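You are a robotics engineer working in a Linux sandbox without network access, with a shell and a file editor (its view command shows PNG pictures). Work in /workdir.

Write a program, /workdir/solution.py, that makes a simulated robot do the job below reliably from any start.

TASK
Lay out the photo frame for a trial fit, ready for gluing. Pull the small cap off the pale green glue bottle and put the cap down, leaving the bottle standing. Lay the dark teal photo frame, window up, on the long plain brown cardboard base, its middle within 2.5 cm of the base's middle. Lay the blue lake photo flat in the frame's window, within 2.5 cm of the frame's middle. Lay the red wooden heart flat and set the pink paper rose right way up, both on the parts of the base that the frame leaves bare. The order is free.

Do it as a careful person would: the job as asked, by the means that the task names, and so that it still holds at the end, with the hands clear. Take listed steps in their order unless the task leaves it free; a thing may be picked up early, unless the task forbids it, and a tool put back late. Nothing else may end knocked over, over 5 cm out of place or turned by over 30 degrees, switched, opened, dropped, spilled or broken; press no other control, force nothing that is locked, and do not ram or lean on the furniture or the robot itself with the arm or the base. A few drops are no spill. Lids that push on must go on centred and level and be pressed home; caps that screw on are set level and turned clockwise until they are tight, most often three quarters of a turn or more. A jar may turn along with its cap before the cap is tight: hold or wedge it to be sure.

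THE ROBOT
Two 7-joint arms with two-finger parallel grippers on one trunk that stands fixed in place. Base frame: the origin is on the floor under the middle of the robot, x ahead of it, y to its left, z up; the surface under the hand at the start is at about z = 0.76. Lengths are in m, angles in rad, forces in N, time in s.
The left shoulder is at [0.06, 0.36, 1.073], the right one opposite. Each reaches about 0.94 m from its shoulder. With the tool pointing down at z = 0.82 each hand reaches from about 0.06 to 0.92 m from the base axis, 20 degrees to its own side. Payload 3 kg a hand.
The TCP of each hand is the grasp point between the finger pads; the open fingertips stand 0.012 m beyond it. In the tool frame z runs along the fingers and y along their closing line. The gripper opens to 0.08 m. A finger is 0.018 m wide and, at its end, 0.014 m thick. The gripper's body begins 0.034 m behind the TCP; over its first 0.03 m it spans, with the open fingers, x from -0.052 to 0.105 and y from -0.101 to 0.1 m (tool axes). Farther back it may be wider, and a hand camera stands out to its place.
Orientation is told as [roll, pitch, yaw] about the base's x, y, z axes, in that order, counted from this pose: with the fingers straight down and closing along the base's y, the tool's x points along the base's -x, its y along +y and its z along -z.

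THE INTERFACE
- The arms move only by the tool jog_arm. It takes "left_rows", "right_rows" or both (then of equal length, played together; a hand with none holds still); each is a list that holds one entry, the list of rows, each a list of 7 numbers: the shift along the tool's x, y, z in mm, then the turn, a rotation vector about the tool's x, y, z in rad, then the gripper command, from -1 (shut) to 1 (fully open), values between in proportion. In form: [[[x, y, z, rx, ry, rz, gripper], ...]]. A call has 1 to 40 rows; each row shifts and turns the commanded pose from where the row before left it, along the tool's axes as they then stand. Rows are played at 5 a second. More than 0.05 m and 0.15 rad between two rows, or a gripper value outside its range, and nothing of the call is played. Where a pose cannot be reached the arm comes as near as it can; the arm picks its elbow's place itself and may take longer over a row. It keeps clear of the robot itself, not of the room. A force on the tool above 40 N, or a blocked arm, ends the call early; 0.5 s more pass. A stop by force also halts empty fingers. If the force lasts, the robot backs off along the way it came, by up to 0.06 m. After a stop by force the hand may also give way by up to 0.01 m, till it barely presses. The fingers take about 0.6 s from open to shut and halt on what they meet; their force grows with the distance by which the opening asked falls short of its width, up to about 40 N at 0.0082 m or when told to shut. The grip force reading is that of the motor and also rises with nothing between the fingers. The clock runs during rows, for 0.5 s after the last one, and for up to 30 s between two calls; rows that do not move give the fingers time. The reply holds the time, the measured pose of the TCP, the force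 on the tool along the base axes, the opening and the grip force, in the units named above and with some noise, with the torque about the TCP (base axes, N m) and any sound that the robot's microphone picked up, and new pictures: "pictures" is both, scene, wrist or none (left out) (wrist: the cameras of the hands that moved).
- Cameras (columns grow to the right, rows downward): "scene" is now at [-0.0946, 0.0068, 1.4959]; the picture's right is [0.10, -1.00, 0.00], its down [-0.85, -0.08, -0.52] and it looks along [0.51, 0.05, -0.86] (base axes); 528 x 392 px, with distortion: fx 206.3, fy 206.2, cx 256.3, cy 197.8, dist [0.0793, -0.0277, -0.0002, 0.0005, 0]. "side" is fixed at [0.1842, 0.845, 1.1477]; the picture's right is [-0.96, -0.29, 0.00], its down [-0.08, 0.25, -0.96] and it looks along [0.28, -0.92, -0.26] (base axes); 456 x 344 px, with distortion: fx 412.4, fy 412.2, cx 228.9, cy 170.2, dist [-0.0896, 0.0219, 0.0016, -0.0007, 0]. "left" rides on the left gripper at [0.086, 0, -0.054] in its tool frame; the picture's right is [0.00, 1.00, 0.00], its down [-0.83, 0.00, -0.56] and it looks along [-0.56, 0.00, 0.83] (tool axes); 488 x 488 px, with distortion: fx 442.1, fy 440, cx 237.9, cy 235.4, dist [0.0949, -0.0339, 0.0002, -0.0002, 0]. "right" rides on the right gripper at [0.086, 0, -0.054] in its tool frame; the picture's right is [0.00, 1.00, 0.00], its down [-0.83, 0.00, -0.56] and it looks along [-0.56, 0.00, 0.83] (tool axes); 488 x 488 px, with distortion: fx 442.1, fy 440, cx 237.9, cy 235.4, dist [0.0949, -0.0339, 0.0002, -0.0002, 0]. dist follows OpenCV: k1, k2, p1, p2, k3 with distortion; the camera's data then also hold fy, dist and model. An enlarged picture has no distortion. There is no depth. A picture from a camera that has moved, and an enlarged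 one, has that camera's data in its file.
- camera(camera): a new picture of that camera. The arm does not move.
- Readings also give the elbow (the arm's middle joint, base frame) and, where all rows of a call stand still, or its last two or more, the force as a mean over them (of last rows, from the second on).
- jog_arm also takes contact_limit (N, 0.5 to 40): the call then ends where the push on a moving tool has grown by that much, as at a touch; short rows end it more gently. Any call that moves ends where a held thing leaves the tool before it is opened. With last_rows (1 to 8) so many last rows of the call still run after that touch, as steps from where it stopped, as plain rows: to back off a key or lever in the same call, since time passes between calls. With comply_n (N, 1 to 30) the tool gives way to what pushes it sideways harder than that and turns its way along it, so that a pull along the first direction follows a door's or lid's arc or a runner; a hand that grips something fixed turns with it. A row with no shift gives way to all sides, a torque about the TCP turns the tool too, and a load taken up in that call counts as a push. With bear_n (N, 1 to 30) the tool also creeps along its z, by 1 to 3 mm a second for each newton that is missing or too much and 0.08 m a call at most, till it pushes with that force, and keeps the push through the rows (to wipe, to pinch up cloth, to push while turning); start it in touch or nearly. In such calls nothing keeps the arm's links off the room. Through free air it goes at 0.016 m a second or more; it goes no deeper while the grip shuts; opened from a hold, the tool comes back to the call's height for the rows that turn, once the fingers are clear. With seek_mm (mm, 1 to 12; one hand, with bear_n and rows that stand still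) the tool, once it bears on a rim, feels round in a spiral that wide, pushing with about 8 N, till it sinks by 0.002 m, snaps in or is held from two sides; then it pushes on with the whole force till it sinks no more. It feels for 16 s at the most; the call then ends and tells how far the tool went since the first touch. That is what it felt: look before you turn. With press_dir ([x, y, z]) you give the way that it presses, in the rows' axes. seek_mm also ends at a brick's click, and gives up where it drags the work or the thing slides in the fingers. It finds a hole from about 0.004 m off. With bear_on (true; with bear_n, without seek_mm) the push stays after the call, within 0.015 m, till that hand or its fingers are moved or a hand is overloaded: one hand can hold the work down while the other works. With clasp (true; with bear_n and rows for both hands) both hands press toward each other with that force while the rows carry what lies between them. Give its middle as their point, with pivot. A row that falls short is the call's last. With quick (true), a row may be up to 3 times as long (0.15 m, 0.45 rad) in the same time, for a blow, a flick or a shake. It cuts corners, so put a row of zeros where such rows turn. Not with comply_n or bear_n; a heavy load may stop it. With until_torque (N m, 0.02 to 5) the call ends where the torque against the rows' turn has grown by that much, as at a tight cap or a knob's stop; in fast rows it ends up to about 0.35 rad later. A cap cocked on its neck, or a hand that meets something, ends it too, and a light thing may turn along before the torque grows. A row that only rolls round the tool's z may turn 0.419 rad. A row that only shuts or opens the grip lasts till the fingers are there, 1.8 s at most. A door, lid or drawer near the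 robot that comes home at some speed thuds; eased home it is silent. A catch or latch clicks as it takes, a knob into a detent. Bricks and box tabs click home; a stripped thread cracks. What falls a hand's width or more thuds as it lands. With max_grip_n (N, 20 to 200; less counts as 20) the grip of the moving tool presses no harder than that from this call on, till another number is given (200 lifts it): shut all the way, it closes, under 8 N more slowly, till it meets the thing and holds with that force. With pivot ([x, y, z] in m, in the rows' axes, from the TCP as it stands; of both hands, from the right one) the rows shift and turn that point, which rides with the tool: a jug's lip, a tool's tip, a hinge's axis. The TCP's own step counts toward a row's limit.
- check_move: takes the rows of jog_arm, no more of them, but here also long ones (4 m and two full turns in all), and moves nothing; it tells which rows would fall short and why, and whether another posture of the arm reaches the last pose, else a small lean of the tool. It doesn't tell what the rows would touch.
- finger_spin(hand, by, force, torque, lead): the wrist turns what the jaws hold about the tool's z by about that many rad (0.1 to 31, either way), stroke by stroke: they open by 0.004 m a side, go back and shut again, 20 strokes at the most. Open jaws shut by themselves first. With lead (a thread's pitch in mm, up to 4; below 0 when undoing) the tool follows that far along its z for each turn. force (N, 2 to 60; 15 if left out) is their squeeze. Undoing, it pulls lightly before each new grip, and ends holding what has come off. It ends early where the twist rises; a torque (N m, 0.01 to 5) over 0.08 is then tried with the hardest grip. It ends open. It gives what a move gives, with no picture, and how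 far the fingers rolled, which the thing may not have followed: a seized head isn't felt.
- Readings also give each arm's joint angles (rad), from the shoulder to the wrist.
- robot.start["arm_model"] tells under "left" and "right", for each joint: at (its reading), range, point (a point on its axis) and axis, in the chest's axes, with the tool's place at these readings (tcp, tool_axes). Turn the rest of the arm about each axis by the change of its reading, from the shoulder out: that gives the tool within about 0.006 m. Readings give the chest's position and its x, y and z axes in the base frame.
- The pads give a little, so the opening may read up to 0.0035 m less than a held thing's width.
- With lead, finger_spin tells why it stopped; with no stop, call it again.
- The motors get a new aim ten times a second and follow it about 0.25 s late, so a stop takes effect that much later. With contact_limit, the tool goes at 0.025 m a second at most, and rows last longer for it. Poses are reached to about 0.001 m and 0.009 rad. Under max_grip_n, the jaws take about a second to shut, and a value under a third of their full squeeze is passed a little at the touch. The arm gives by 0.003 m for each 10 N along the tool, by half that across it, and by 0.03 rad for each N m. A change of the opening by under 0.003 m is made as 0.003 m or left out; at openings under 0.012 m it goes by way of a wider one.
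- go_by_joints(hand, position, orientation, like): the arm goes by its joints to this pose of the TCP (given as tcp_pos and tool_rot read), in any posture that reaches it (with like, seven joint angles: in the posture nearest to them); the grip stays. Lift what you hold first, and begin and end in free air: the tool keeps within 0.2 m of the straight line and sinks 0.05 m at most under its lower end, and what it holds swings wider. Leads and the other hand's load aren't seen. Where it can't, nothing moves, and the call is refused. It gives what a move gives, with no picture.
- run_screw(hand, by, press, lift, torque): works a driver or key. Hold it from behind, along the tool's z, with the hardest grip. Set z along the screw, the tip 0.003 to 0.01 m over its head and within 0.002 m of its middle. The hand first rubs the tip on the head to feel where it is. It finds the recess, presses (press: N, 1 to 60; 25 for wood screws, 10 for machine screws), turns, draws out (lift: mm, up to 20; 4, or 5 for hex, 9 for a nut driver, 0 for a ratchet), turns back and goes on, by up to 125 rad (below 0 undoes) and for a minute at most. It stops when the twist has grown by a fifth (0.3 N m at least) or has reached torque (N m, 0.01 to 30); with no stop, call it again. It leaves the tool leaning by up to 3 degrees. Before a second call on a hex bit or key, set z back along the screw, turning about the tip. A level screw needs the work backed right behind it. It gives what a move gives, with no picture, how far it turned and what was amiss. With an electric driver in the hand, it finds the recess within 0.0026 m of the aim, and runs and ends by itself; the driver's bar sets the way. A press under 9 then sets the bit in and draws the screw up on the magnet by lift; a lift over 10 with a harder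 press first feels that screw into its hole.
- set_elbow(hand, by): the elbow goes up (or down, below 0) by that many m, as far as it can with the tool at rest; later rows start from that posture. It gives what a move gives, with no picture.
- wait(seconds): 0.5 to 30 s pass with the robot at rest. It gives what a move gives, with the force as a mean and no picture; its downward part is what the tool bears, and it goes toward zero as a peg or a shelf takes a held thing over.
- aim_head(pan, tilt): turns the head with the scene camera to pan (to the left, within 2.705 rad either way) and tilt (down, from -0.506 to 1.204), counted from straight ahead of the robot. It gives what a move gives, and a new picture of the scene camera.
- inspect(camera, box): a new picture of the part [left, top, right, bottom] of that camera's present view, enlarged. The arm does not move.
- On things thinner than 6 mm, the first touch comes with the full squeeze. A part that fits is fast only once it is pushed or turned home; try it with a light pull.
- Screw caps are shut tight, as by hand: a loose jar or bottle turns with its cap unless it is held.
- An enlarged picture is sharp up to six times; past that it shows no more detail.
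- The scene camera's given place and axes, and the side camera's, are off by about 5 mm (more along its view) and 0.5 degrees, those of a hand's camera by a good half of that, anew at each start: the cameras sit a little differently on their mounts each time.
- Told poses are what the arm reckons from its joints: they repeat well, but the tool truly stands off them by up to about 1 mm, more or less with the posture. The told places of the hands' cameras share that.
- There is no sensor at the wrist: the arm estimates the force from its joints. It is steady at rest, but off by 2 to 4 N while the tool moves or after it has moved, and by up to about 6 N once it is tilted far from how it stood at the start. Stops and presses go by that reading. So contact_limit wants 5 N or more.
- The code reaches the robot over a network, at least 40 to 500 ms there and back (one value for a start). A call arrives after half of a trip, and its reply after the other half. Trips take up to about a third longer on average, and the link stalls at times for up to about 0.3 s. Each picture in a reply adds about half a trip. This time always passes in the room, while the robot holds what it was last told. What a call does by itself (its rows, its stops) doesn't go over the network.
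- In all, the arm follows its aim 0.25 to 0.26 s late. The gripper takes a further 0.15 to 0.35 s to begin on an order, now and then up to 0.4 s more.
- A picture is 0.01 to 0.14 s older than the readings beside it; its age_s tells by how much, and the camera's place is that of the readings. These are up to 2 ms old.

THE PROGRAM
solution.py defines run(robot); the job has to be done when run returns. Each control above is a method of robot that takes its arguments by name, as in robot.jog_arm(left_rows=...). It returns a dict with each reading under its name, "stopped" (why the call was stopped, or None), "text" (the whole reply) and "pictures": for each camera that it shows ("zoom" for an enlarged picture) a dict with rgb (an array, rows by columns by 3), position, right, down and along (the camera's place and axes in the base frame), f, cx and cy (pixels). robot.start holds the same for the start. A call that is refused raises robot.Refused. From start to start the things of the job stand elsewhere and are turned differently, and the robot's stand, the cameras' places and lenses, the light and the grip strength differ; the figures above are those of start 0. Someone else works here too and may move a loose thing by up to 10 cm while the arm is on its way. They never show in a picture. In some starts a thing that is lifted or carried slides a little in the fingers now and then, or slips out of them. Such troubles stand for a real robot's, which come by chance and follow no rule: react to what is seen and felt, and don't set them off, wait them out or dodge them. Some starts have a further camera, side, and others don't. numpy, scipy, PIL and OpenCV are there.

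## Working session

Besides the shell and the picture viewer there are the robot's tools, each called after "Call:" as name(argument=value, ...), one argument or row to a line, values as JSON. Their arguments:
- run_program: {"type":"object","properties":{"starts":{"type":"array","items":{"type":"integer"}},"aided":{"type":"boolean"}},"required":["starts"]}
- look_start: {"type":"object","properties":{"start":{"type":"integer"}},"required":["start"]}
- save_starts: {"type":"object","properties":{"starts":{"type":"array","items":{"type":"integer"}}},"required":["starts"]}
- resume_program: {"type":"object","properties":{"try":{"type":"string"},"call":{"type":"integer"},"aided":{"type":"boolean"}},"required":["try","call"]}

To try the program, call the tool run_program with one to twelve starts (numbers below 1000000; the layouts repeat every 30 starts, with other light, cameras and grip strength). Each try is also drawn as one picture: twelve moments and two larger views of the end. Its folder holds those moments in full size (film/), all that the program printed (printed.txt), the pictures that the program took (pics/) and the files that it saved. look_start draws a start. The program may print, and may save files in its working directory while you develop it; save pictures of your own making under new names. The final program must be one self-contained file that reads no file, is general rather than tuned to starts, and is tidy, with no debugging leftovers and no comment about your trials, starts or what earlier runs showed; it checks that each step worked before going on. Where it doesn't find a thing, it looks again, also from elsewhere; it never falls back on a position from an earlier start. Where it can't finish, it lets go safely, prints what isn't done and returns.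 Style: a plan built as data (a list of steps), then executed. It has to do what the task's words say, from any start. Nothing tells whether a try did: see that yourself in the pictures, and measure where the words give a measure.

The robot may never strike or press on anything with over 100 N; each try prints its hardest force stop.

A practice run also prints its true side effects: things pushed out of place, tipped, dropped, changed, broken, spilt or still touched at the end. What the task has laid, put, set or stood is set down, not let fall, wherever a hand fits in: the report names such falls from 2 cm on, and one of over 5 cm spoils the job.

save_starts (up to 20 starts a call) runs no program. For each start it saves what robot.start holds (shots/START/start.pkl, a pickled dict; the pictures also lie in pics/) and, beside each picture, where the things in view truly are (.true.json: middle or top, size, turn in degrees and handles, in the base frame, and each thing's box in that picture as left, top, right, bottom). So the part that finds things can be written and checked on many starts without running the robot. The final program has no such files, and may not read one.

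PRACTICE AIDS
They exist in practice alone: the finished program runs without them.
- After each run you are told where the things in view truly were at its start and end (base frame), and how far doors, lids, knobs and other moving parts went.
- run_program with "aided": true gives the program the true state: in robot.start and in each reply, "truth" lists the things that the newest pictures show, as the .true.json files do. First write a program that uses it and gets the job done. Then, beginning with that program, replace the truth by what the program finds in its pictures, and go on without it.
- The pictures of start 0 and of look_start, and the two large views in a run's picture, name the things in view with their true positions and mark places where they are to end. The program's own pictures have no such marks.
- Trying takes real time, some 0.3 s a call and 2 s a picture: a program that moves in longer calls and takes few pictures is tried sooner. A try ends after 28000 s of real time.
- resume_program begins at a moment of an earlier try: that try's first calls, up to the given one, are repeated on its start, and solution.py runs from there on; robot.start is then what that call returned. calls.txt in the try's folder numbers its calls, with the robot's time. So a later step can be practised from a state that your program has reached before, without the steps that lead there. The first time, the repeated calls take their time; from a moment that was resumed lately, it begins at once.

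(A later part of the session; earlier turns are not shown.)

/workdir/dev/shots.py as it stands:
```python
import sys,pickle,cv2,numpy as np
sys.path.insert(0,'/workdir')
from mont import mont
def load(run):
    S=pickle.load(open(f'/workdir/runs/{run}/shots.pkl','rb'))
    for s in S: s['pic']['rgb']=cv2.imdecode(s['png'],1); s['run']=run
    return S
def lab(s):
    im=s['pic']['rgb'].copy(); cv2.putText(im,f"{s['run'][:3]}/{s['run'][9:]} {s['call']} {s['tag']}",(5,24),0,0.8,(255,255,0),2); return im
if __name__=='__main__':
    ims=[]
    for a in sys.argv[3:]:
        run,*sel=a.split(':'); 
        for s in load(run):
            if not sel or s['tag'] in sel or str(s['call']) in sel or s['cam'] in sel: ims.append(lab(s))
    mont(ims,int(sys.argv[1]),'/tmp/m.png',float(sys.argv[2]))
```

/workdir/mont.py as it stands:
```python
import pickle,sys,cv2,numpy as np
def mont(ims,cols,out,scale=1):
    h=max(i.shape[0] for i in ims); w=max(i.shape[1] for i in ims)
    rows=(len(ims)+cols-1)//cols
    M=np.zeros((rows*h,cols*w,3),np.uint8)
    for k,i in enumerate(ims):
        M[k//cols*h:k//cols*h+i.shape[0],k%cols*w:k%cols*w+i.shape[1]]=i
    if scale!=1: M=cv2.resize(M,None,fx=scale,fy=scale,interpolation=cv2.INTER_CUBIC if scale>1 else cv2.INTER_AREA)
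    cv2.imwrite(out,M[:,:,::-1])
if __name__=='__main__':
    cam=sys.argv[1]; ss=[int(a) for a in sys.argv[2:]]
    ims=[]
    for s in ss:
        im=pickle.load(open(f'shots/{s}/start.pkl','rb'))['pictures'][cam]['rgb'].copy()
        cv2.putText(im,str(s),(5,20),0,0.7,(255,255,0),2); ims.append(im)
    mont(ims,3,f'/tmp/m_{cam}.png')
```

View /workdir/runs/015_start39/film.png

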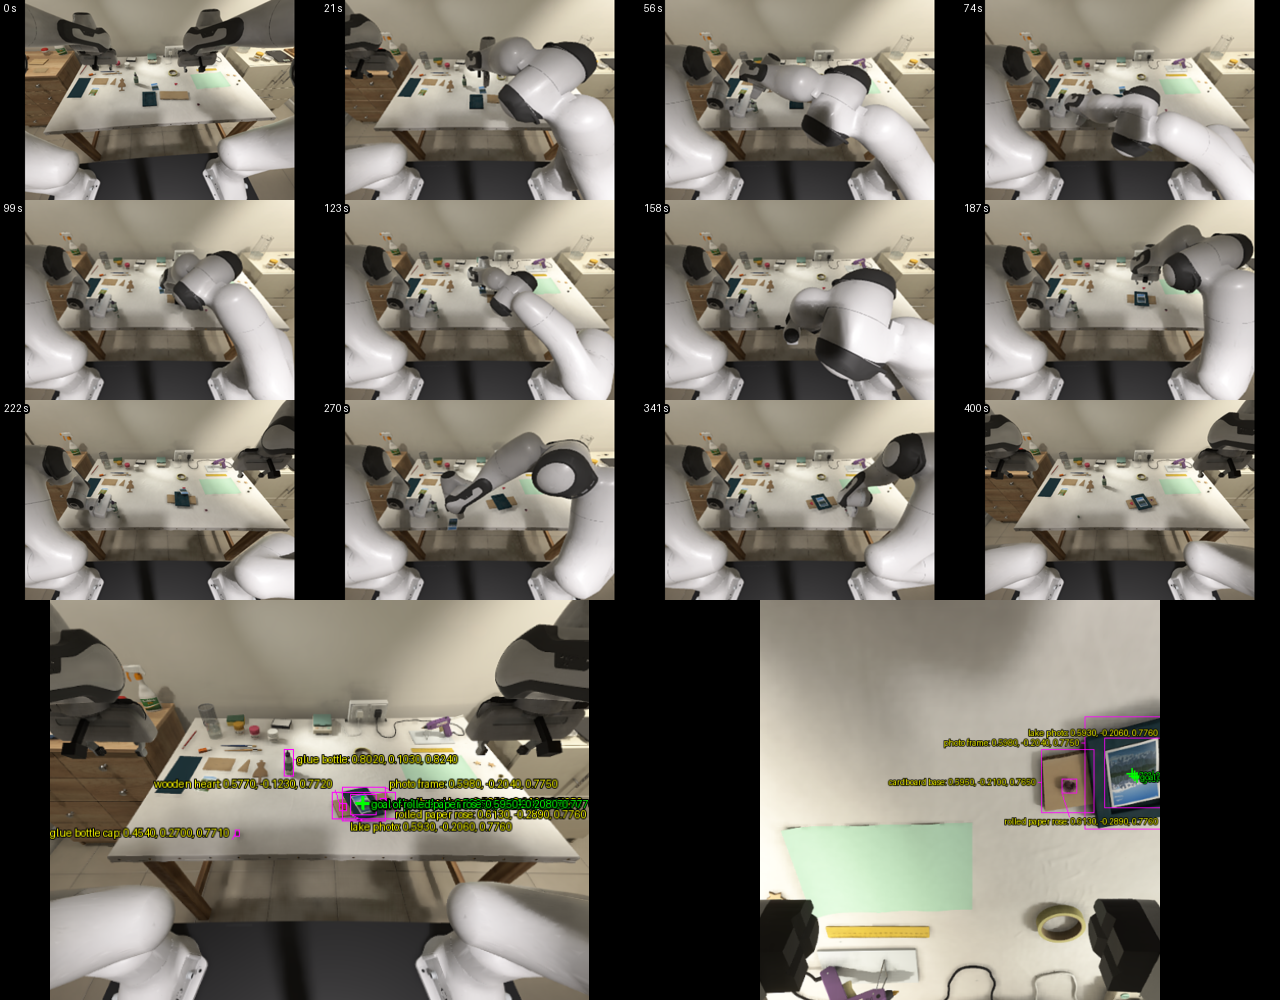

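```bash
cd /workdir && sed -n '/see 84 frame/,/see 137 frame/p' runs/015_start39/log.txt | grep -v window | cut -c1-150; sed -n '/see 181 photo/,$p' runs/015_start39/log.txt | cut -c1-120; cd dev; python3 shots.py 5 0.65 015_start39:84:86:94:98:102:110:114:119:124:126:137:179:189
```

```text
 see 84 frame 0.61 [ 0.6309 -0.2097  0.77  ] -5.0 err [-0.1  0.3  0. ] 0.0
 see 84 photo 0.68 [ 0.6337 -0.209   0.774 ] -4.6 err [-0.3  0.8  0. ] 0.4
  85 t=186.9 jog r n=2 p=[0.6713, -0.2118, 0.9021] F=[0.8, -1.5, -1.4] op=0.08 
 see 86 frame 0.61 [ 0.6307 -0.2096  0.77  ] -5.0 err [-0.3  0.4  0. ] 0.0
 see 86 photo 0.69 [ 0.6334 -0.2092  0.774 ] -4.7 err [-0.6  0.5  0. ] 0.3
  87 t=189.7 jog r n=7 p=[0.6395, -0.2095, 0.7992] F=[0.1, 0.0, 1.3] op=0.0246 
  88 t=193.0 jog r n=17 p=[0.6399, -0.2091, 0.7882] F=[0.4, -1.0, 1.7] op=0.0239 stopped in row 13 (right hand): the force on the tool changed by as m
  89 t=194.1 jog r n=2 p=[0.6394, -0.2089, 0.7904] F=[1.3, -1.2, 0.3] op=0.0244 
  90 t=196.0 jog r n=10 p=[0.6401, -0.2094, 0.788] F=[1.0, -0.9, 1.4] op=0.0241 stopped in row 6 (right hand): the force on the tool changed by as muc
  91 t=196.9 jog r n=1 p=[0.636, -0.2101, 0.7876] F=[1.4, -0.5, 2.9] op=0.0239 
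  92 t=198.4 jog r n=4 p=[0.6345, -0.2101, 0.8165] F=[0.3, -0.8, -0.7] op=0.0241 
  93 t=200.0 jog r n=4 p=[0.6912, -0.2153, 0.9356] F=[1.2, -0.6, -1.0] op=0.0798 
 see 94 frame 0.65 [ 0.6299 -0.2128  0.77  ] -3.5 err [0.9 0.2 0. ] 0.5
 see 94 photo 0.57 [ 0.6996 -0.2427  0.76  ] 4.7 err [-14.2  -2.   -3. ] 0.6
  95 t=203.3 jog r n=9 p=[0.433, 0.0201, 0.9282] F=[1.8, 0.1, -0.1] op=0.0798 
 edge 0.3725 -> 0.372
  97 t=207.5 jog r n=11 p=[0.7379, -0.2378, 0.8884] F=[0.2, -0.8, -1.4] op=0.0798 
 see 98 frame 0.44 NONE
 see 98 photo 0.59 NONE
  99 t=210.5 jog r n=3 p=[0.7376, -0.2382, 0.9699] F=[1.0, -0.5, -2.1] op=0.0798 
  100 t=215.8 go_ r n=0 p=[0.6623, -0.2456, 0.9694] F=[0.0, -0.3, -1.0] op=0.0798 
  101 t=217.2 jog r n=4 p=[0.6616, -0.2465, 0.8888] F=[-0.6, 0.2, 0.6] op=0.0798 
 see 102 frame 0.72 [ 0.6304 -0.2128  0.77  ] -3.2 err [1.4 0.2 0. ] 0.8
 see 102 photo 0.46 NONE
  103 t=220.7 jog r n=11 p=[0.4196, -0.448, 1.1505] F=[0.2, 1.1, -1.0] op=0.0798 
 survey photo 0.47 [ 0.7336 -0.2503  0.76  ] 16.9 err [20.1 -9.6 -3. ] 12.9
  109 t=227.8 jog r n=11 p=[0.6976, -0.2637, 0.8887] F=[0.8, -1.3, -0.9] op=0.0798 
 see 110 photo 0.48 NONE
  111 t=230.8 jog r n=3 p=[0.6977, -0.2627, 0.9708] F=[-0.1, -1.1, -2.1] op=0.0798 
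  112 t=235.5 go_ r n=0 p=[0.7701, -0.2394, 0.9705] F=[-0.2, -0.9, -2.5] op=0.0798 
  113 t=237.1 jog r n=4 p=[0.7698, -0.2393, 0.8889] F=[0.5, 0.9, -1.9] op=0.0798 
 see 114 photo 0.51 [ 0.7063 -0.2432  0.76  ] 6.2 err [-7.2 -2.4 -3. ] 2.2
  115 t=240.3 jog r n=8 p=[0.7127, -0.242, 0.7856] F=[-1.0, -1.9, 2.1] op=0.0239 
  116 t=242.1 jog r n=18 p=[0.7126, -0.2419, 0.7854] F=[-0.2, -0.7, 2.0] op=0.0241 stopped in row 5 (right hand): the force on the tool changed by as 
  117 t=243.7 jog r n=1 p=[0.7126, -0.2429, 0.7871] F=[-0.7, 0.0, -0.3] op=0.0241 
  118 t=245.7 jog r n=19 p=[0.7131, -0.243, 0.7851] F=[-1.5, -0.9, 1.8] op=0.0239 stopped in row 7 (right hand): the force on the tool changed by as m
  120 t=254.7 jog r n=40 p=[0.565, 0.0073, 0.7738] F=[0.6, -2.9, 6.1] op=0.0239 
  121 t=261.2 jog r n=29 p=[0.3935, 0.1582, 0.7737] F=[1.3, -1.0, 4.5] op=0.0239 
  122 t=262.6 jog r n=4 p=[0.3926, 0.1578, 0.8013] F=[-0.2, -2.5, -2.3] op=0.0241 
  123 t=266.0 jog r n=13 p=[0.6611, -0.264, 0.9364] F=[-0.3, -0.4, 1.2] op=0.08 
 see 124 frame 0.93 [ 0.599  -0.2035  0.77  ] 17.0 err [1.  0.5 0. ] -0.0
  125 t=269.6 jog r n=12 p=[0.4085, 0.1279, 0.8859] F=[0.1, -1.4, 0.0] op=0.08 
 see 126 photo 0.78 [0.3926 0.1615 0.76  ] -0.4 err [-1.1  1.5  0. ] -0.4
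  127 t=275.0 jog r n=19 p=[0.3269, 0.1616, 0.8351] F=[0.0, -1.9, -0.1] op=0.08 
  128 t=277.3 jog r n=8 p=[0.3742, 0.1611, 0.7822] F=[-0.1, -1.6, -1.4] op=0.08 
  129 t=279.4 jog r n=7 p=[0.378, 0.1615, 0.8099] F=[-1.0, -2.7, -0.6] op=0.08 
  130 t=281.5 jog r n=4 p=[0.378, 0.1616, 0.8101] F=[-0.9, -2.7, -0.5] op=0.0017 
  131 t=288.8 jog r n=33 p=[0.6119, -0.2006, 0.8714] F=[-1.1, 0.6, -2.3] op=0.0017 
  132 t=290.7 jog r n=6 p=[0.6122, -0.201, 0.845] F=[-0.6, -0.6, -2.3] op=0.0017 
  133 t=292.2 jog r n=2 p=[0.6122, -0.201, 0.8451] F=[-0.6, -0.4, -2.3] op=0.0296 
  134 t=295.2 jog r n=12 p=[0.6283, -0.1953, 0.8077] F=[-0.2, 0.1, -1.3] op=0.0296 
  135 t=298.3 jog r n=12 p=[0.6421, -0.1915, 0.8489] F=[1.6, -0.9, -2.1] op=0.0296 
  136 t=301.1 jog r n=10 p=[0.6577, -0.2017, 0.9358] F=[0.3, 0.8, -0.6] op=0.0796 
 see 137 frame 0.58 [ 0.5988 -0.204   0.77  ] 17.3 err [0.8 0.  0. ] 0.3
 see 181 photo 0.74 [ 0.5959 -0.2081  0.774 ] -162.8 err [4.1 0.9 0. ] -0.2
 window [-1.1 -0.9] [0.9 0.9 1.  1. ] 1.001 seated False
  182 t=386.7 jog r n=7 p=[0.6009, -0.2071, 0.7998] F=[-0.7, -1.3, 0.6] op=0.0239 
  183 t=389.8 jog r n=18 p=[0.6023, -0.2066, 0.788] F=[-0.2, -1.5, 0.8] op=0.0239 stopped in row 12 (right hand): the fo
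  184 t=390.6 jog r n=1 p=[0.602, -0.2066, 0.7905] F=[-0.8, -1.0, -0.6] op=0.0239 
  185 t=392.6 jog r n=10 p=[0.6028, -0.2064, 0.7879] F=[-0.7, -0.3, 1.6] op=0.0239 stopped in row 6 (right hand): the fo
  186 t=393.5 jog r n=1 p=[0.6034, -0.204, 0.7877] F=[-0.1, -1.5, 4.1] op=0.0239 
  187 t=395.0 jog r n=4 p=[0.6031, -0.2042, 0.8156] F=[0.6, -0.1, -1.6] op=0.0239 
  188 t=396.5 jog r n=4 p=[0.5407, -0.2205, 0.9363] F=[-0.5, -0.4, -1.2] op=0.08 
 see 189 frame 0.60 [ 0.5988 -0.2038  0.77  ] 17.3 err [0.8 0.2 0. ] 0.3
 see 189 photo 0.76 [ 0.5969 -0.2056  0.774 ] 18.2 err [3.4 0.7 0. ] -0.1
 window [-1.1 -0.9] [0.9 0.9 1.  1. ] 1.001 seated True
STEP take the right hand clear 189
  190 t=399.9 jog r n=9 p=[0.4203, -0.4498, 1.1511] F=[0.5, -0.2, -0.5] op=0.08 
PRINT All done.
```

View /tmp/m.png

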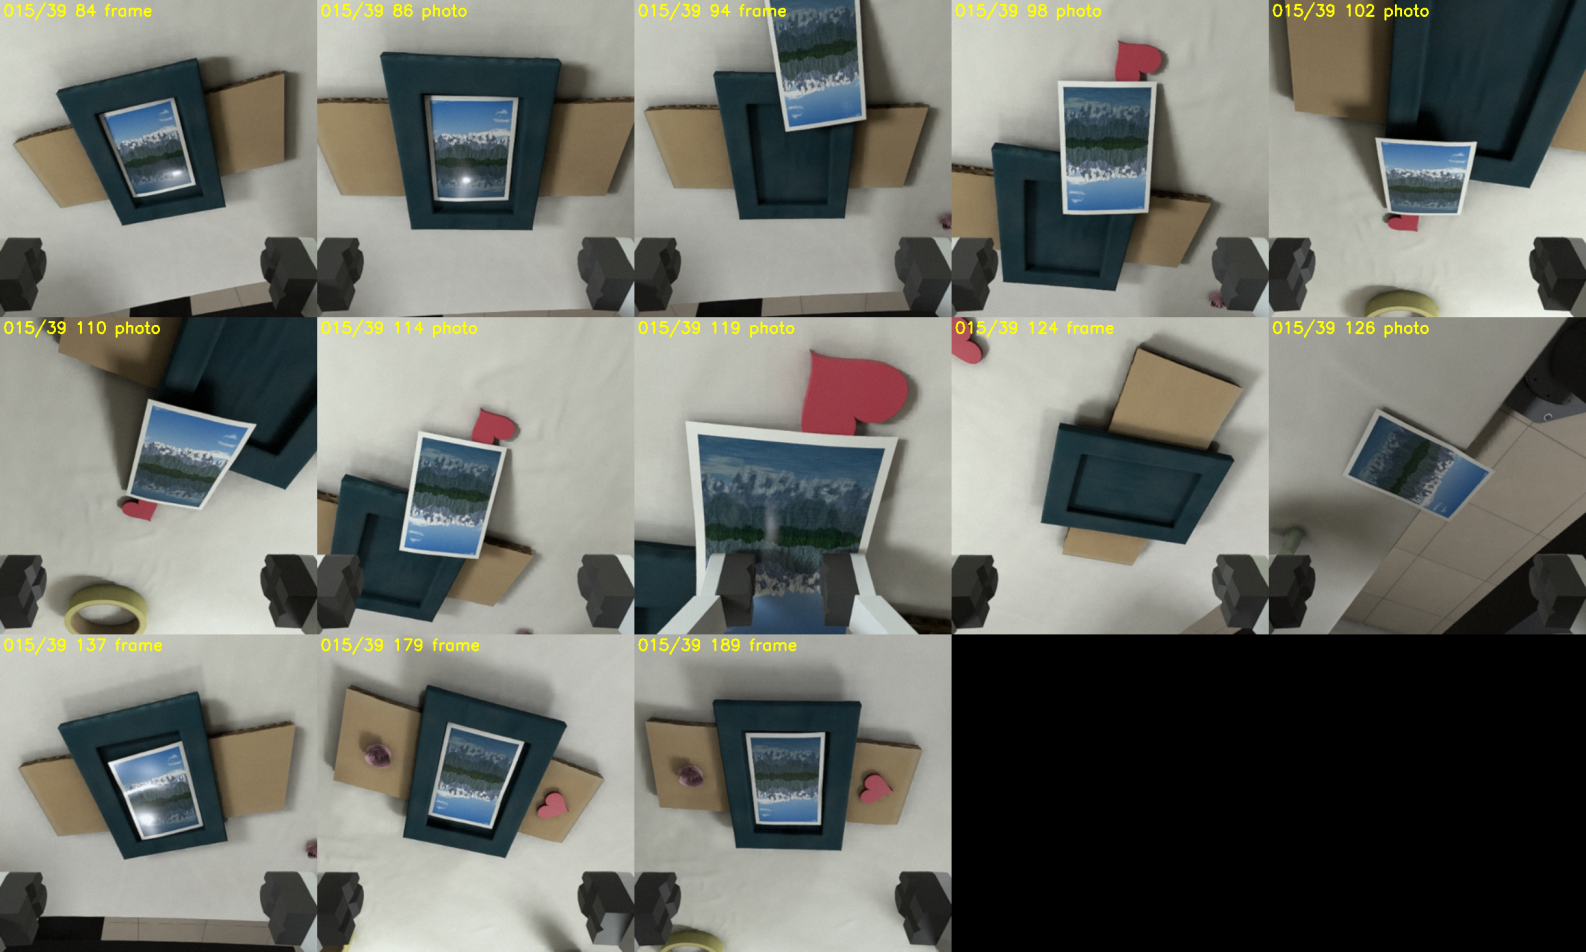

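```bash
cd /workdir; ls; wc -l src/*; cat src/a_head.py src/b_arm.py src/c_hand.py
```

```text
dev
final.py
mont.py
pics
runs
shots
solution.py
src
start0
tab.py
  126 src/a_head.py
  153 src/b_arm.py
  105 src/c_hand.py
  310 src/d_vision.py
  220 src/e_job.py
  462 src/f_work.py
   59 src/g_plan.py
 1435 total
"""Trial fit of a photo frame: uncap the glue, then lay heart, rose, frame and photo on the base.

The head camera finds the things and a hand camera measures each one just before it is taken.
Lengths are in metres, angles in radians, and places in the robot's base frame.
"""
from collections import namedtuple
from itertools import product

import cv2
import numpy as np
from scipy import ndimage, optimize
from scipy.spatial.transform import Rotation

DEG = np.pi / 180
UP = np.array([0.0, 0.0, 1.0])
TABLE = 0.76
TRAVEL_HEIGHT = 0.97

# Length, width and height of the things.
SIZE = {
    'base': (0.235, 0.088, 0.010),
    'frame': (0.154, 0.110, 0.010),
    'photo': (0.097, 0.064, 0.001),
    'heart': (0.029, 0.032, 0.004),
    'rose': (0.025, 0.025, 0.012),
    'bottle': (0.039, 0.039, 0.132),
    'cap': (0.015, 0.015, 0.023),
}
WINDOW = (0.111, 0.070)
WINDOW_FLOOR = 0.004
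CAP_SEAT = 0.109

# The hand, in tool axes.
OPEN = 0.08
FINGERTIP = 0.012
FINGER_HALF_WIDTH = 0.009
FINGER_THICKNESS = 0.014
CAMERA_PLACE = np.array([0.086, 0.0, -0.054])
CAMERA_AXIS = np.array([-0.5625, 0.0, 0.8268])
TOOL_AT_REST = np.diag([-1.0, 1.0, -1.0])

Pose = namedtuple('Pose', 'at axes')
Thing = namedtuple('Thing', 'at yaw')  # the middle of its underside, and the way its length points
Box = namedtuple('Box', 'at yaw length width top')


class Setback(Exception):
    """A try at a step did not work out; the step may be tried again."""


# ---------------------------------------------------------------- geometry

def turned(vector):
    return Rotation.from_rotvec(vector).as_matrix()


def flat(angle):
    return np.array([np.cos(angle), np.sin(angle), 0.0])


def bearing(vector):
    return np.arctan2(vector[1], vector[0])


def wrap(angle, period=2 * np.pi):
    return (angle + period / 2) % period - period / 2


def apart(a, b):
    return np.hypot(a[0] - b[0], a[1] - b[1])


def at_height(point, z):
    return np.array([point[0], point[1], z])


def tool(heading, dip=90 * DEG, roll=0.0):
    """Tool axes: fingers along heading, dipped below level; with no roll the camera is on top."""
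    z = np.cos(dip) * flat(heading) - np.sin(dip) * UP
    x = np.sin(dip) * flat(heading) + np.cos(dip) * UP
    return np.column_stack([x, np.cross(z, x), z]) @ turned([0, 0, roll])


def shifted(pose, vector):
    return Pose(pose.at + vector, pose.axes)


def raised(pose, z):
    return Pose(at_height(pose.at, max(z, pose.at[2])), pose.axes)


def backed(pose, distance):
    return shifted(pose, -distance * pose.axes[:, 2])


def carried(pose, start, end):
    """Where a hand that holds a thing at start has to be for the thing to be at end."""
    spin = turned((end.yaw - start.yaw) * UP)
    return Pose(end.at + spin @ (pose.at - start.at), spin @ pose.axes)


def to_world(thing, local):
    return thing.at + np.asarray(local) @ turned(thing.yaw * UP).T


def to_local(thing, points):
    return (np.asarray(points) - thing.at) @ turned(thing.yaw * UP)


def box_of(name, thing):
    length, width, height = SIZE[name]
    return Box(thing.at, thing.yaw, length, width, thing.at[2] + height)


def box_gap(box, points):
    """Signed distance of points from a box that reaches down to the floor."""
    local = to_local(box, points)
    out = np.stack([np.abs(local[..., 0]) - box.length / 2, np.abs(local[..., 1]) - box.width / 2,
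                    np.asarray(points)[..., 2] - box.top])
    return np.linalg.norm(np.maximum(out, 0), axis=0) + np.minimum(out.max(0), 0)


def lattice(*axes):
    return np.array(list(product(*axes)), float)


# ---------------------------------------------------------------- arm model and choice of routes

# Points on the skin of the hand without its fingers: body, side block and camera.
HAND_SKIN = np.vstack([
    lattice([-0.022, 0.022], np.linspace(-0.1, 0.1, 11), [-0.037]),
    lattice([-0.032, 0.032], np.linspace(-0.102, 0.102, 9), [-0.07, -0.11]),
    lattice([-0.052], [-0.017, 0, 0.017], [-0.035, -0.07]),
    lattice([0.055, 0.083, 0.108], [-0.013, 0.013], [-0.05, -0.08])])
FINGER_SKIN = lattice([-0.009, 0.009], np.linspace(-0.058, 0.058, 5), [0.012])
LINK_RADII = np.array([0.045, 0.05, 0.055, 0.06, 0.06, 0.06, 0.06, 0.06, 0.07])

Option = namedtuple('Option', 'poses cost note', defaults=(0.0, None))
Route = namedtuple('Route', 'poses note joints straight merit')


class Arm:
    """Kinematics of one arm, for many postures at once."""

    def __init__(self, model, chest):
        self.rest = np.array(model['at'])
        self.low, self.high = np.array(model['range']).T
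        self.points = np.array(model['point']) + chest
        self.axes = np.array(model['axis']) / np.linalg.norm(model['axis'], axis=1)[:, None]
        self.cross = [np.cross(np.eye(3), axis) for axis in self.axes]
        self.tcp = np.array(model['tcp']) + chest
        self.tool_axes = np.array(model['tool_axes']).T
        self.shoulder = self.points[0]
        self.seeds = np.random.default_rng(0).uniform(
            [-1.6, -0.3, -1.6, 0.9, -2.6, 0.3, -3.3], [1.6, 1.2, 1.6, 2.4, 2.6, 2.4, 1.8], (14, 7))

    def forward(self, joints):
        """TCP, tool axes, joint points and joint axes of each posture."""
        spin, shift = np.tile(np.eye(3), (len(joints), 1, 1)), np.zeros((len(joints), 3))
        points, axes = [], []
        for angle, point, axis, cross in zip((joints - self.rest).T, self.points, self.axes, self.cross):
            points.append(spin @ point + shift)
            axes.append(spin @ axis)
            angle = angle[:, None, None]
            spin = spin @ (np.eye(3) + np.sin(angle) * cross + (1 - np.cos(angle)) * (cross @ cross))
            shift = points[-1] - spin @ point
        return spin @ self.tcp + shift, spin @ self.tool_axes, np.stack(points, 1), np.stack(axes, 1)

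    def follow(self, joints, goal, centring=0.0):
        """One least-motion step toward the goal poses; also gives the miss before the step."""
        at, axes, points, spins = self.forward(joints)
        turn = Rotation.from_matrix(goal.axes @ axes.transpose(0, 2, 1)).as_rotvec()
        miss = np.hstack([goal.at - at, 0.3 * turn])
        rates = np.concatenate([np.cross(spins, at[:, None] - points), 0.3 * spins], 2)
        drift = -centring * ((2 * joints - self.high - self.low) / (self.high - self.low)) ** 3
        wanted = (miss - np.einsum('nj,njk->nk', drift, rates))[..., None]
        for _ in range(2):
            square = rates.transpose(0, 2, 1) @ rates + 1e-5 * np.eye(6)
            step = drift + (rates @ np.linalg.solve(square, wanted))[..., 0]
            stopped = ((joints <= self.low) & (step < 0)) | ((joints >= self.high) & (step > 0))
            if not stopped.any():
                break
            rates[stopped] = 0
        step /= np.maximum(1, np.abs(step).max(1, keepdims=True) / 0.4)
        return np.clip(joints + step, self.low, self.high), np.linalg.norm(miss, axis=1)

    def links(self, joints):
        """Middles of balls of LINK_RADII that cover wrist, forearm and elbow."""
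        at, axes, points, spins = self.forward(joints)
        elbow, wrist, sideways = points[:, 3], points[:, 4], 0.065 * spins[:, 5]
        behind = [at - back * axes[:, :, 2] for back in (0.125, 0.165, 0.215)]
        forearm = [wrist + part * (elbow - wrist) for part in (0.3, 0.6, 1.0)]
        return np.stack([*behind, wrist - sideways / 2, wrist, wrist + sideways, *forearm], 1)

    def ease(self, joints, room):
        """How well each posture keeps off joint stops, full stretch and the room: 1 is well, 0 not at all."""
        stops = np.minimum(joints - self.low, self.high - joints).min(1)
        links = self.links(joints)
        gap = np.minimum(room.gap(links, targets=False), room.robot_gap(links)) - LINK_RADII
        return np.min([0.05 + stops / 0.3, (joints[:, 3] - 0.5) / 0.3, gap.min(1) / 0.02], axis=0)

    def track(self, joints, path, room, hand_ease):
        """Follows straight moves between poses as the controller does; gives the end and the least ease."""
        least = np.ones(len(joints))
        for start, end in zip(path, path[1:]):
            turn = Rotation.from_matrix(start.axes.transpose(0, 2, 1) @ end.axes).as_rotvec()
            least[np.linalg.norm(turn, axis=1) > 170 * DEG] = 0  # a half turn might go either way round
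            count = int(1 + max(np.abs(end.at - start.at).max() / 0.04, np.abs(turn).max() / 0.2))
            for part in np.arange(1, count + 1) / count:
                goal = Pose(start.at + part * (end.at - start.at), start.axes @ turned(part * turn))
                for _ in range(3):
                    joints, miss = self.follow(joints, goal)
                least = np.min([least, self.ease(joints, room), hand_ease(goal), 2 - miss / 0.001], axis=0)
        return joints, least

    def swings(self, now, goals, room):
        """Postures for each goal pose, and the ease of going to them by the joints."""
        rows = np.repeat(np.arange(len(goals.at)), len(self.seeds))
        joints = np.tile(self.seeds, (len(goals.at), 1))
        for count in range(45):
            joints, miss = self.follow(joints, Pose(goals.at[rows], goals.axes[rows]), centring=0.25 * (count < 38))
        ease = np.where(miss < 0.0005, 1.0, -1.0)
        for part in np.linspace(0.1, 1, 10):
            between = now + part * (joints - now)
            ease = np.min([ease, self.ease(between, room), room.travel_ease(Pose(*self.forward(between)[:2]))], axis=0)
        return rows, joints, ease

    def choose(self, now, options, room, swing=False):
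        """The best of some routes of equal length, or None; it begins by a straight move or a swing of the joints."""
        def spread(rows):
            return [Pose(np.array([options[i].poses[k].at for i in rows]),
                         np.array([options[i].poses[k].axes for i in rows]))
                    for k in range(len(options[0].poses))]

        rows = np.arange(len(options))
        here, firsts = np.tile(now, (len(rows), 1)), spread(rows)[0]
        joints, ease = self.track(here, [Pose(*self.forward(here)[:2]), firsts], room, room.travel_ease)
        if swing:
            rows, joints, ease = map(np.concatenate, zip((rows, joints, ease), self.swings(now, firsts, room)))
        straight = np.arange(len(rows)) < len(options)
        rows, joints, straight, ease = (values[ease > 0] for values in (rows, joints, straight, ease))
        if len(rows):
            ease = np.minimum(ease, self.track(joints, spread(rows), room, room.work_ease)[1])
        if not np.any(ease > 0):
            return None
        costs = np.array([option.cost for option in options])
        merit = np.where(ease > 0, ease - costs[rows] + costs.min(), -np.inf)
        best = np.argmax(merit - 0.1 * ~straight - 0.03 * np.abs(joints - now).sum(1))
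        return Route(options[rows[best]].poses, options[rows[best]].note, joints[best], straight[best], merit[best])


class Room:
    """What an arm has to keep clear of: furniture, things, the head's mast and the other arm."""

    PLATFORM = Box(np.array([-0.14, 0.0, 0.0]), 0.0, 0.6, 0.96, 0.74)
    MAST = Box(np.array([-0.13, 0.0, 0.0]), 0.0, 0.16, 0.16, 1.6)

    def __init__(self, edge, boxes, targets, balls, radii):
        self.boxes = [self.PLATFORM, self.MAST, Box(np.array([edge + 1, 0, 0]), 0.0, 2.0, 3.0, TABLE), *boxes]
        self.targets, self.balls, self.radii = targets, balls, radii

    def gap(self, points, targets=True):
        return np.min([box_gap(box, points) for box in self.boxes + (self.targets if targets else [])], axis=0)

    def robot_gap(self, points):
        square = (points ** 2).sum(-1)[..., None] + (self.balls ** 2).sum(-1) - 2 * points @ self.balls.T
        return (np.sqrt(np.maximum(square, 0)) - self.radii).min(-1)

    def travel_ease(self, poses):
        """On the way the whole hand keeps well off everything."""
        skin = poses.at[:, None] + np.vstack([HAND_SKIN, FINGER_SKIN]) @ poses.axes.transpose(0, 2, 1)
        return (np.minimum(self.gap(skin), self.robot_gap(skin)).min(1) - 0.01) / 0.015

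    def work_ease(self, poses):
        """At work the body of the hand keeps just off everything but what it is to carry."""
        skin = poses.at[:, None] + HAND_SKIN @ poses.axes.transpose(0, 2, 1)
        return np.minimum(self.gap(skin, targets=False), self.robot_gap(skin)).min(1) / 0.01


# ---------------------------------------------------------------- moving a hand

class Hand:
    """One arm of the robot, with its latest readings."""

    def __init__(self, robot, side):
        self.robot, self.side, self.reading = robot, side, robot.start
        self.arm = Arm(robot.start['arm_model'][side], np.array(robot.start['chest position']))
        self.rest = Pose(np.array([0.42, 0.45 if side == 'left' else -0.45, 1.15]), TOOL_AT_REST)
        self.asked = OPEN
        self.camera_error = np.zeros(3)

    @property
    def pose(self):
        turn = Rotation.from_euler('xyz', self.reading[self.side + '_tool_rot']).as_matrix()
        return Pose(np.array(self.reading[self.side + '_tcp_pos']), turn @ TOOL_AT_REST)

    @property
    def joints(self):
        return np.array(self.reading[self.side + '_joint angles'])

    @property
    def opening(self):
        return self.reading[self.side + '_opening']

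    def is_at(self, pose, distance=0.008, angle=4 * DEG):
        turn = Rotation.from_matrix(self.pose.axes.T @ pose.axes).magnitude()
        return np.linalg.norm(self.pose.at - pose.at) < distance and turn < angle

    def balls(self):
        """Middles and radii of balls that cover this arm and its hand."""
        skin = self.pose.at + HAND_SKIN @ self.pose.axes.T
        return np.vstack([self.arm.links(self.joints[None])[0], skin]), np.r_[LINK_RADII, [0.005] * len(skin)]

    def send(self, rows, **options):
        """Plays rows with the grip as last asked; gives the reason for a stop, if there was one."""
        rows = [[*map(float, row), float(np.clip(2 * self.asked / OPEN - 1, -1, 1))] for row in rows]
        for first in range(0, len(rows), 40):
            self.reading = self.robot.jog_arm(**{self.side + '_rows': [rows[first:first + 40]]}, **options)
            if self.reading['stopped']:
                break
        return self.reading['stopped']

    def play(self, poses, step, **options):
        rows, (at, axes) = [], self.pose
        for goal in poses:
            turn = Rotation.from_matrix(axes.T @ goal.axes).as_rotvec()
            count = int(1 + max(np.linalg.norm(goal.at - at) / step, np.linalg.norm(turn) / min(0.14, 6 * step + 0.03)))
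            for _ in range(count):
                rows.append([*(1000 * (goal.at - at) @ axes / count), *(turn / count)])
                axes = axes @ turned(turn / count)
            at = goal.at
        return self.send(rows, **options)

    def move(self, *poses, step=0.04):
        """Goes through free air, in rows of at most the given length."""
        stop = self.play(poses, step)
        if stop or not self.is_at(poses[-1]):
            raise Setback(f'the {self.side} hand did not get there: {stop or "it fell short"}')

    def feel(self, pose, step=0.0012):
        """Goes slowly toward a pose; tells whether it met something. A touch well short of it has to be felt twice."""
        met = None
        for _ in range(4):
            if not self.play([pose], step, contact_limit=6):
                return False
            if met is not None and np.linalg.norm(self.pose.at - met) < 0.0015:
                break
            met = self.pose.at
            short = np.linalg.norm(pose.at - met)
            if short < 0.004:
                break
            self.play([shifted(self.pose, 0.003 * (met - pose.at) / short)], 0.003)
        return True

    def jaws(self, width, force=200):
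        self.asked = width
        self.send([[0] * 6] * (2 if width else 4), max_grip_n=force)

    def begin(self, options, room):
        """Picks the best of some routes and goes to its first pose, from above if there is no good straight way."""
        route = self.arm.choose(self.joints, options, room)
        if route and route.merit > 0.85:
            self.move(route.poses[0])
            return route
        if self.pose.at[2] < TRAVEL_HEIGHT - 0.01:
            self.play([raised(self.pose, TRAVEL_HEIGHT)], 0.04)
        options = [option._replace(poses=[raised(option.poses[0], TRAVEL_HEIGHT), *option.poses]) for option in options]
        route = self.arm.choose(self.joints, options, room, swing=True)
        if route is None:
            raise Setback(f'no clear way for the {self.side} arm')
        above = route.poses[0]
        if not route.straight:
            self.reading = self.robot.go_by_joints(
                hand=self.side, position=above.at.tolist(), like=route.joints.tolist(),
                orientation=Rotation.from_matrix(above.axes @ TOOL_AT_REST).as_euler('xyz').tolist())
        self.move(*route.poses[:2])
        return route._replace(poses=route.poses[1:])

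    def picture(self):
        picture = dict(self.robot.camera(camera=self.side)['pictures'][self.side])
        picture['position'] = picture['position'] + self.pose.axes @ self.camera_error
        return picture
```

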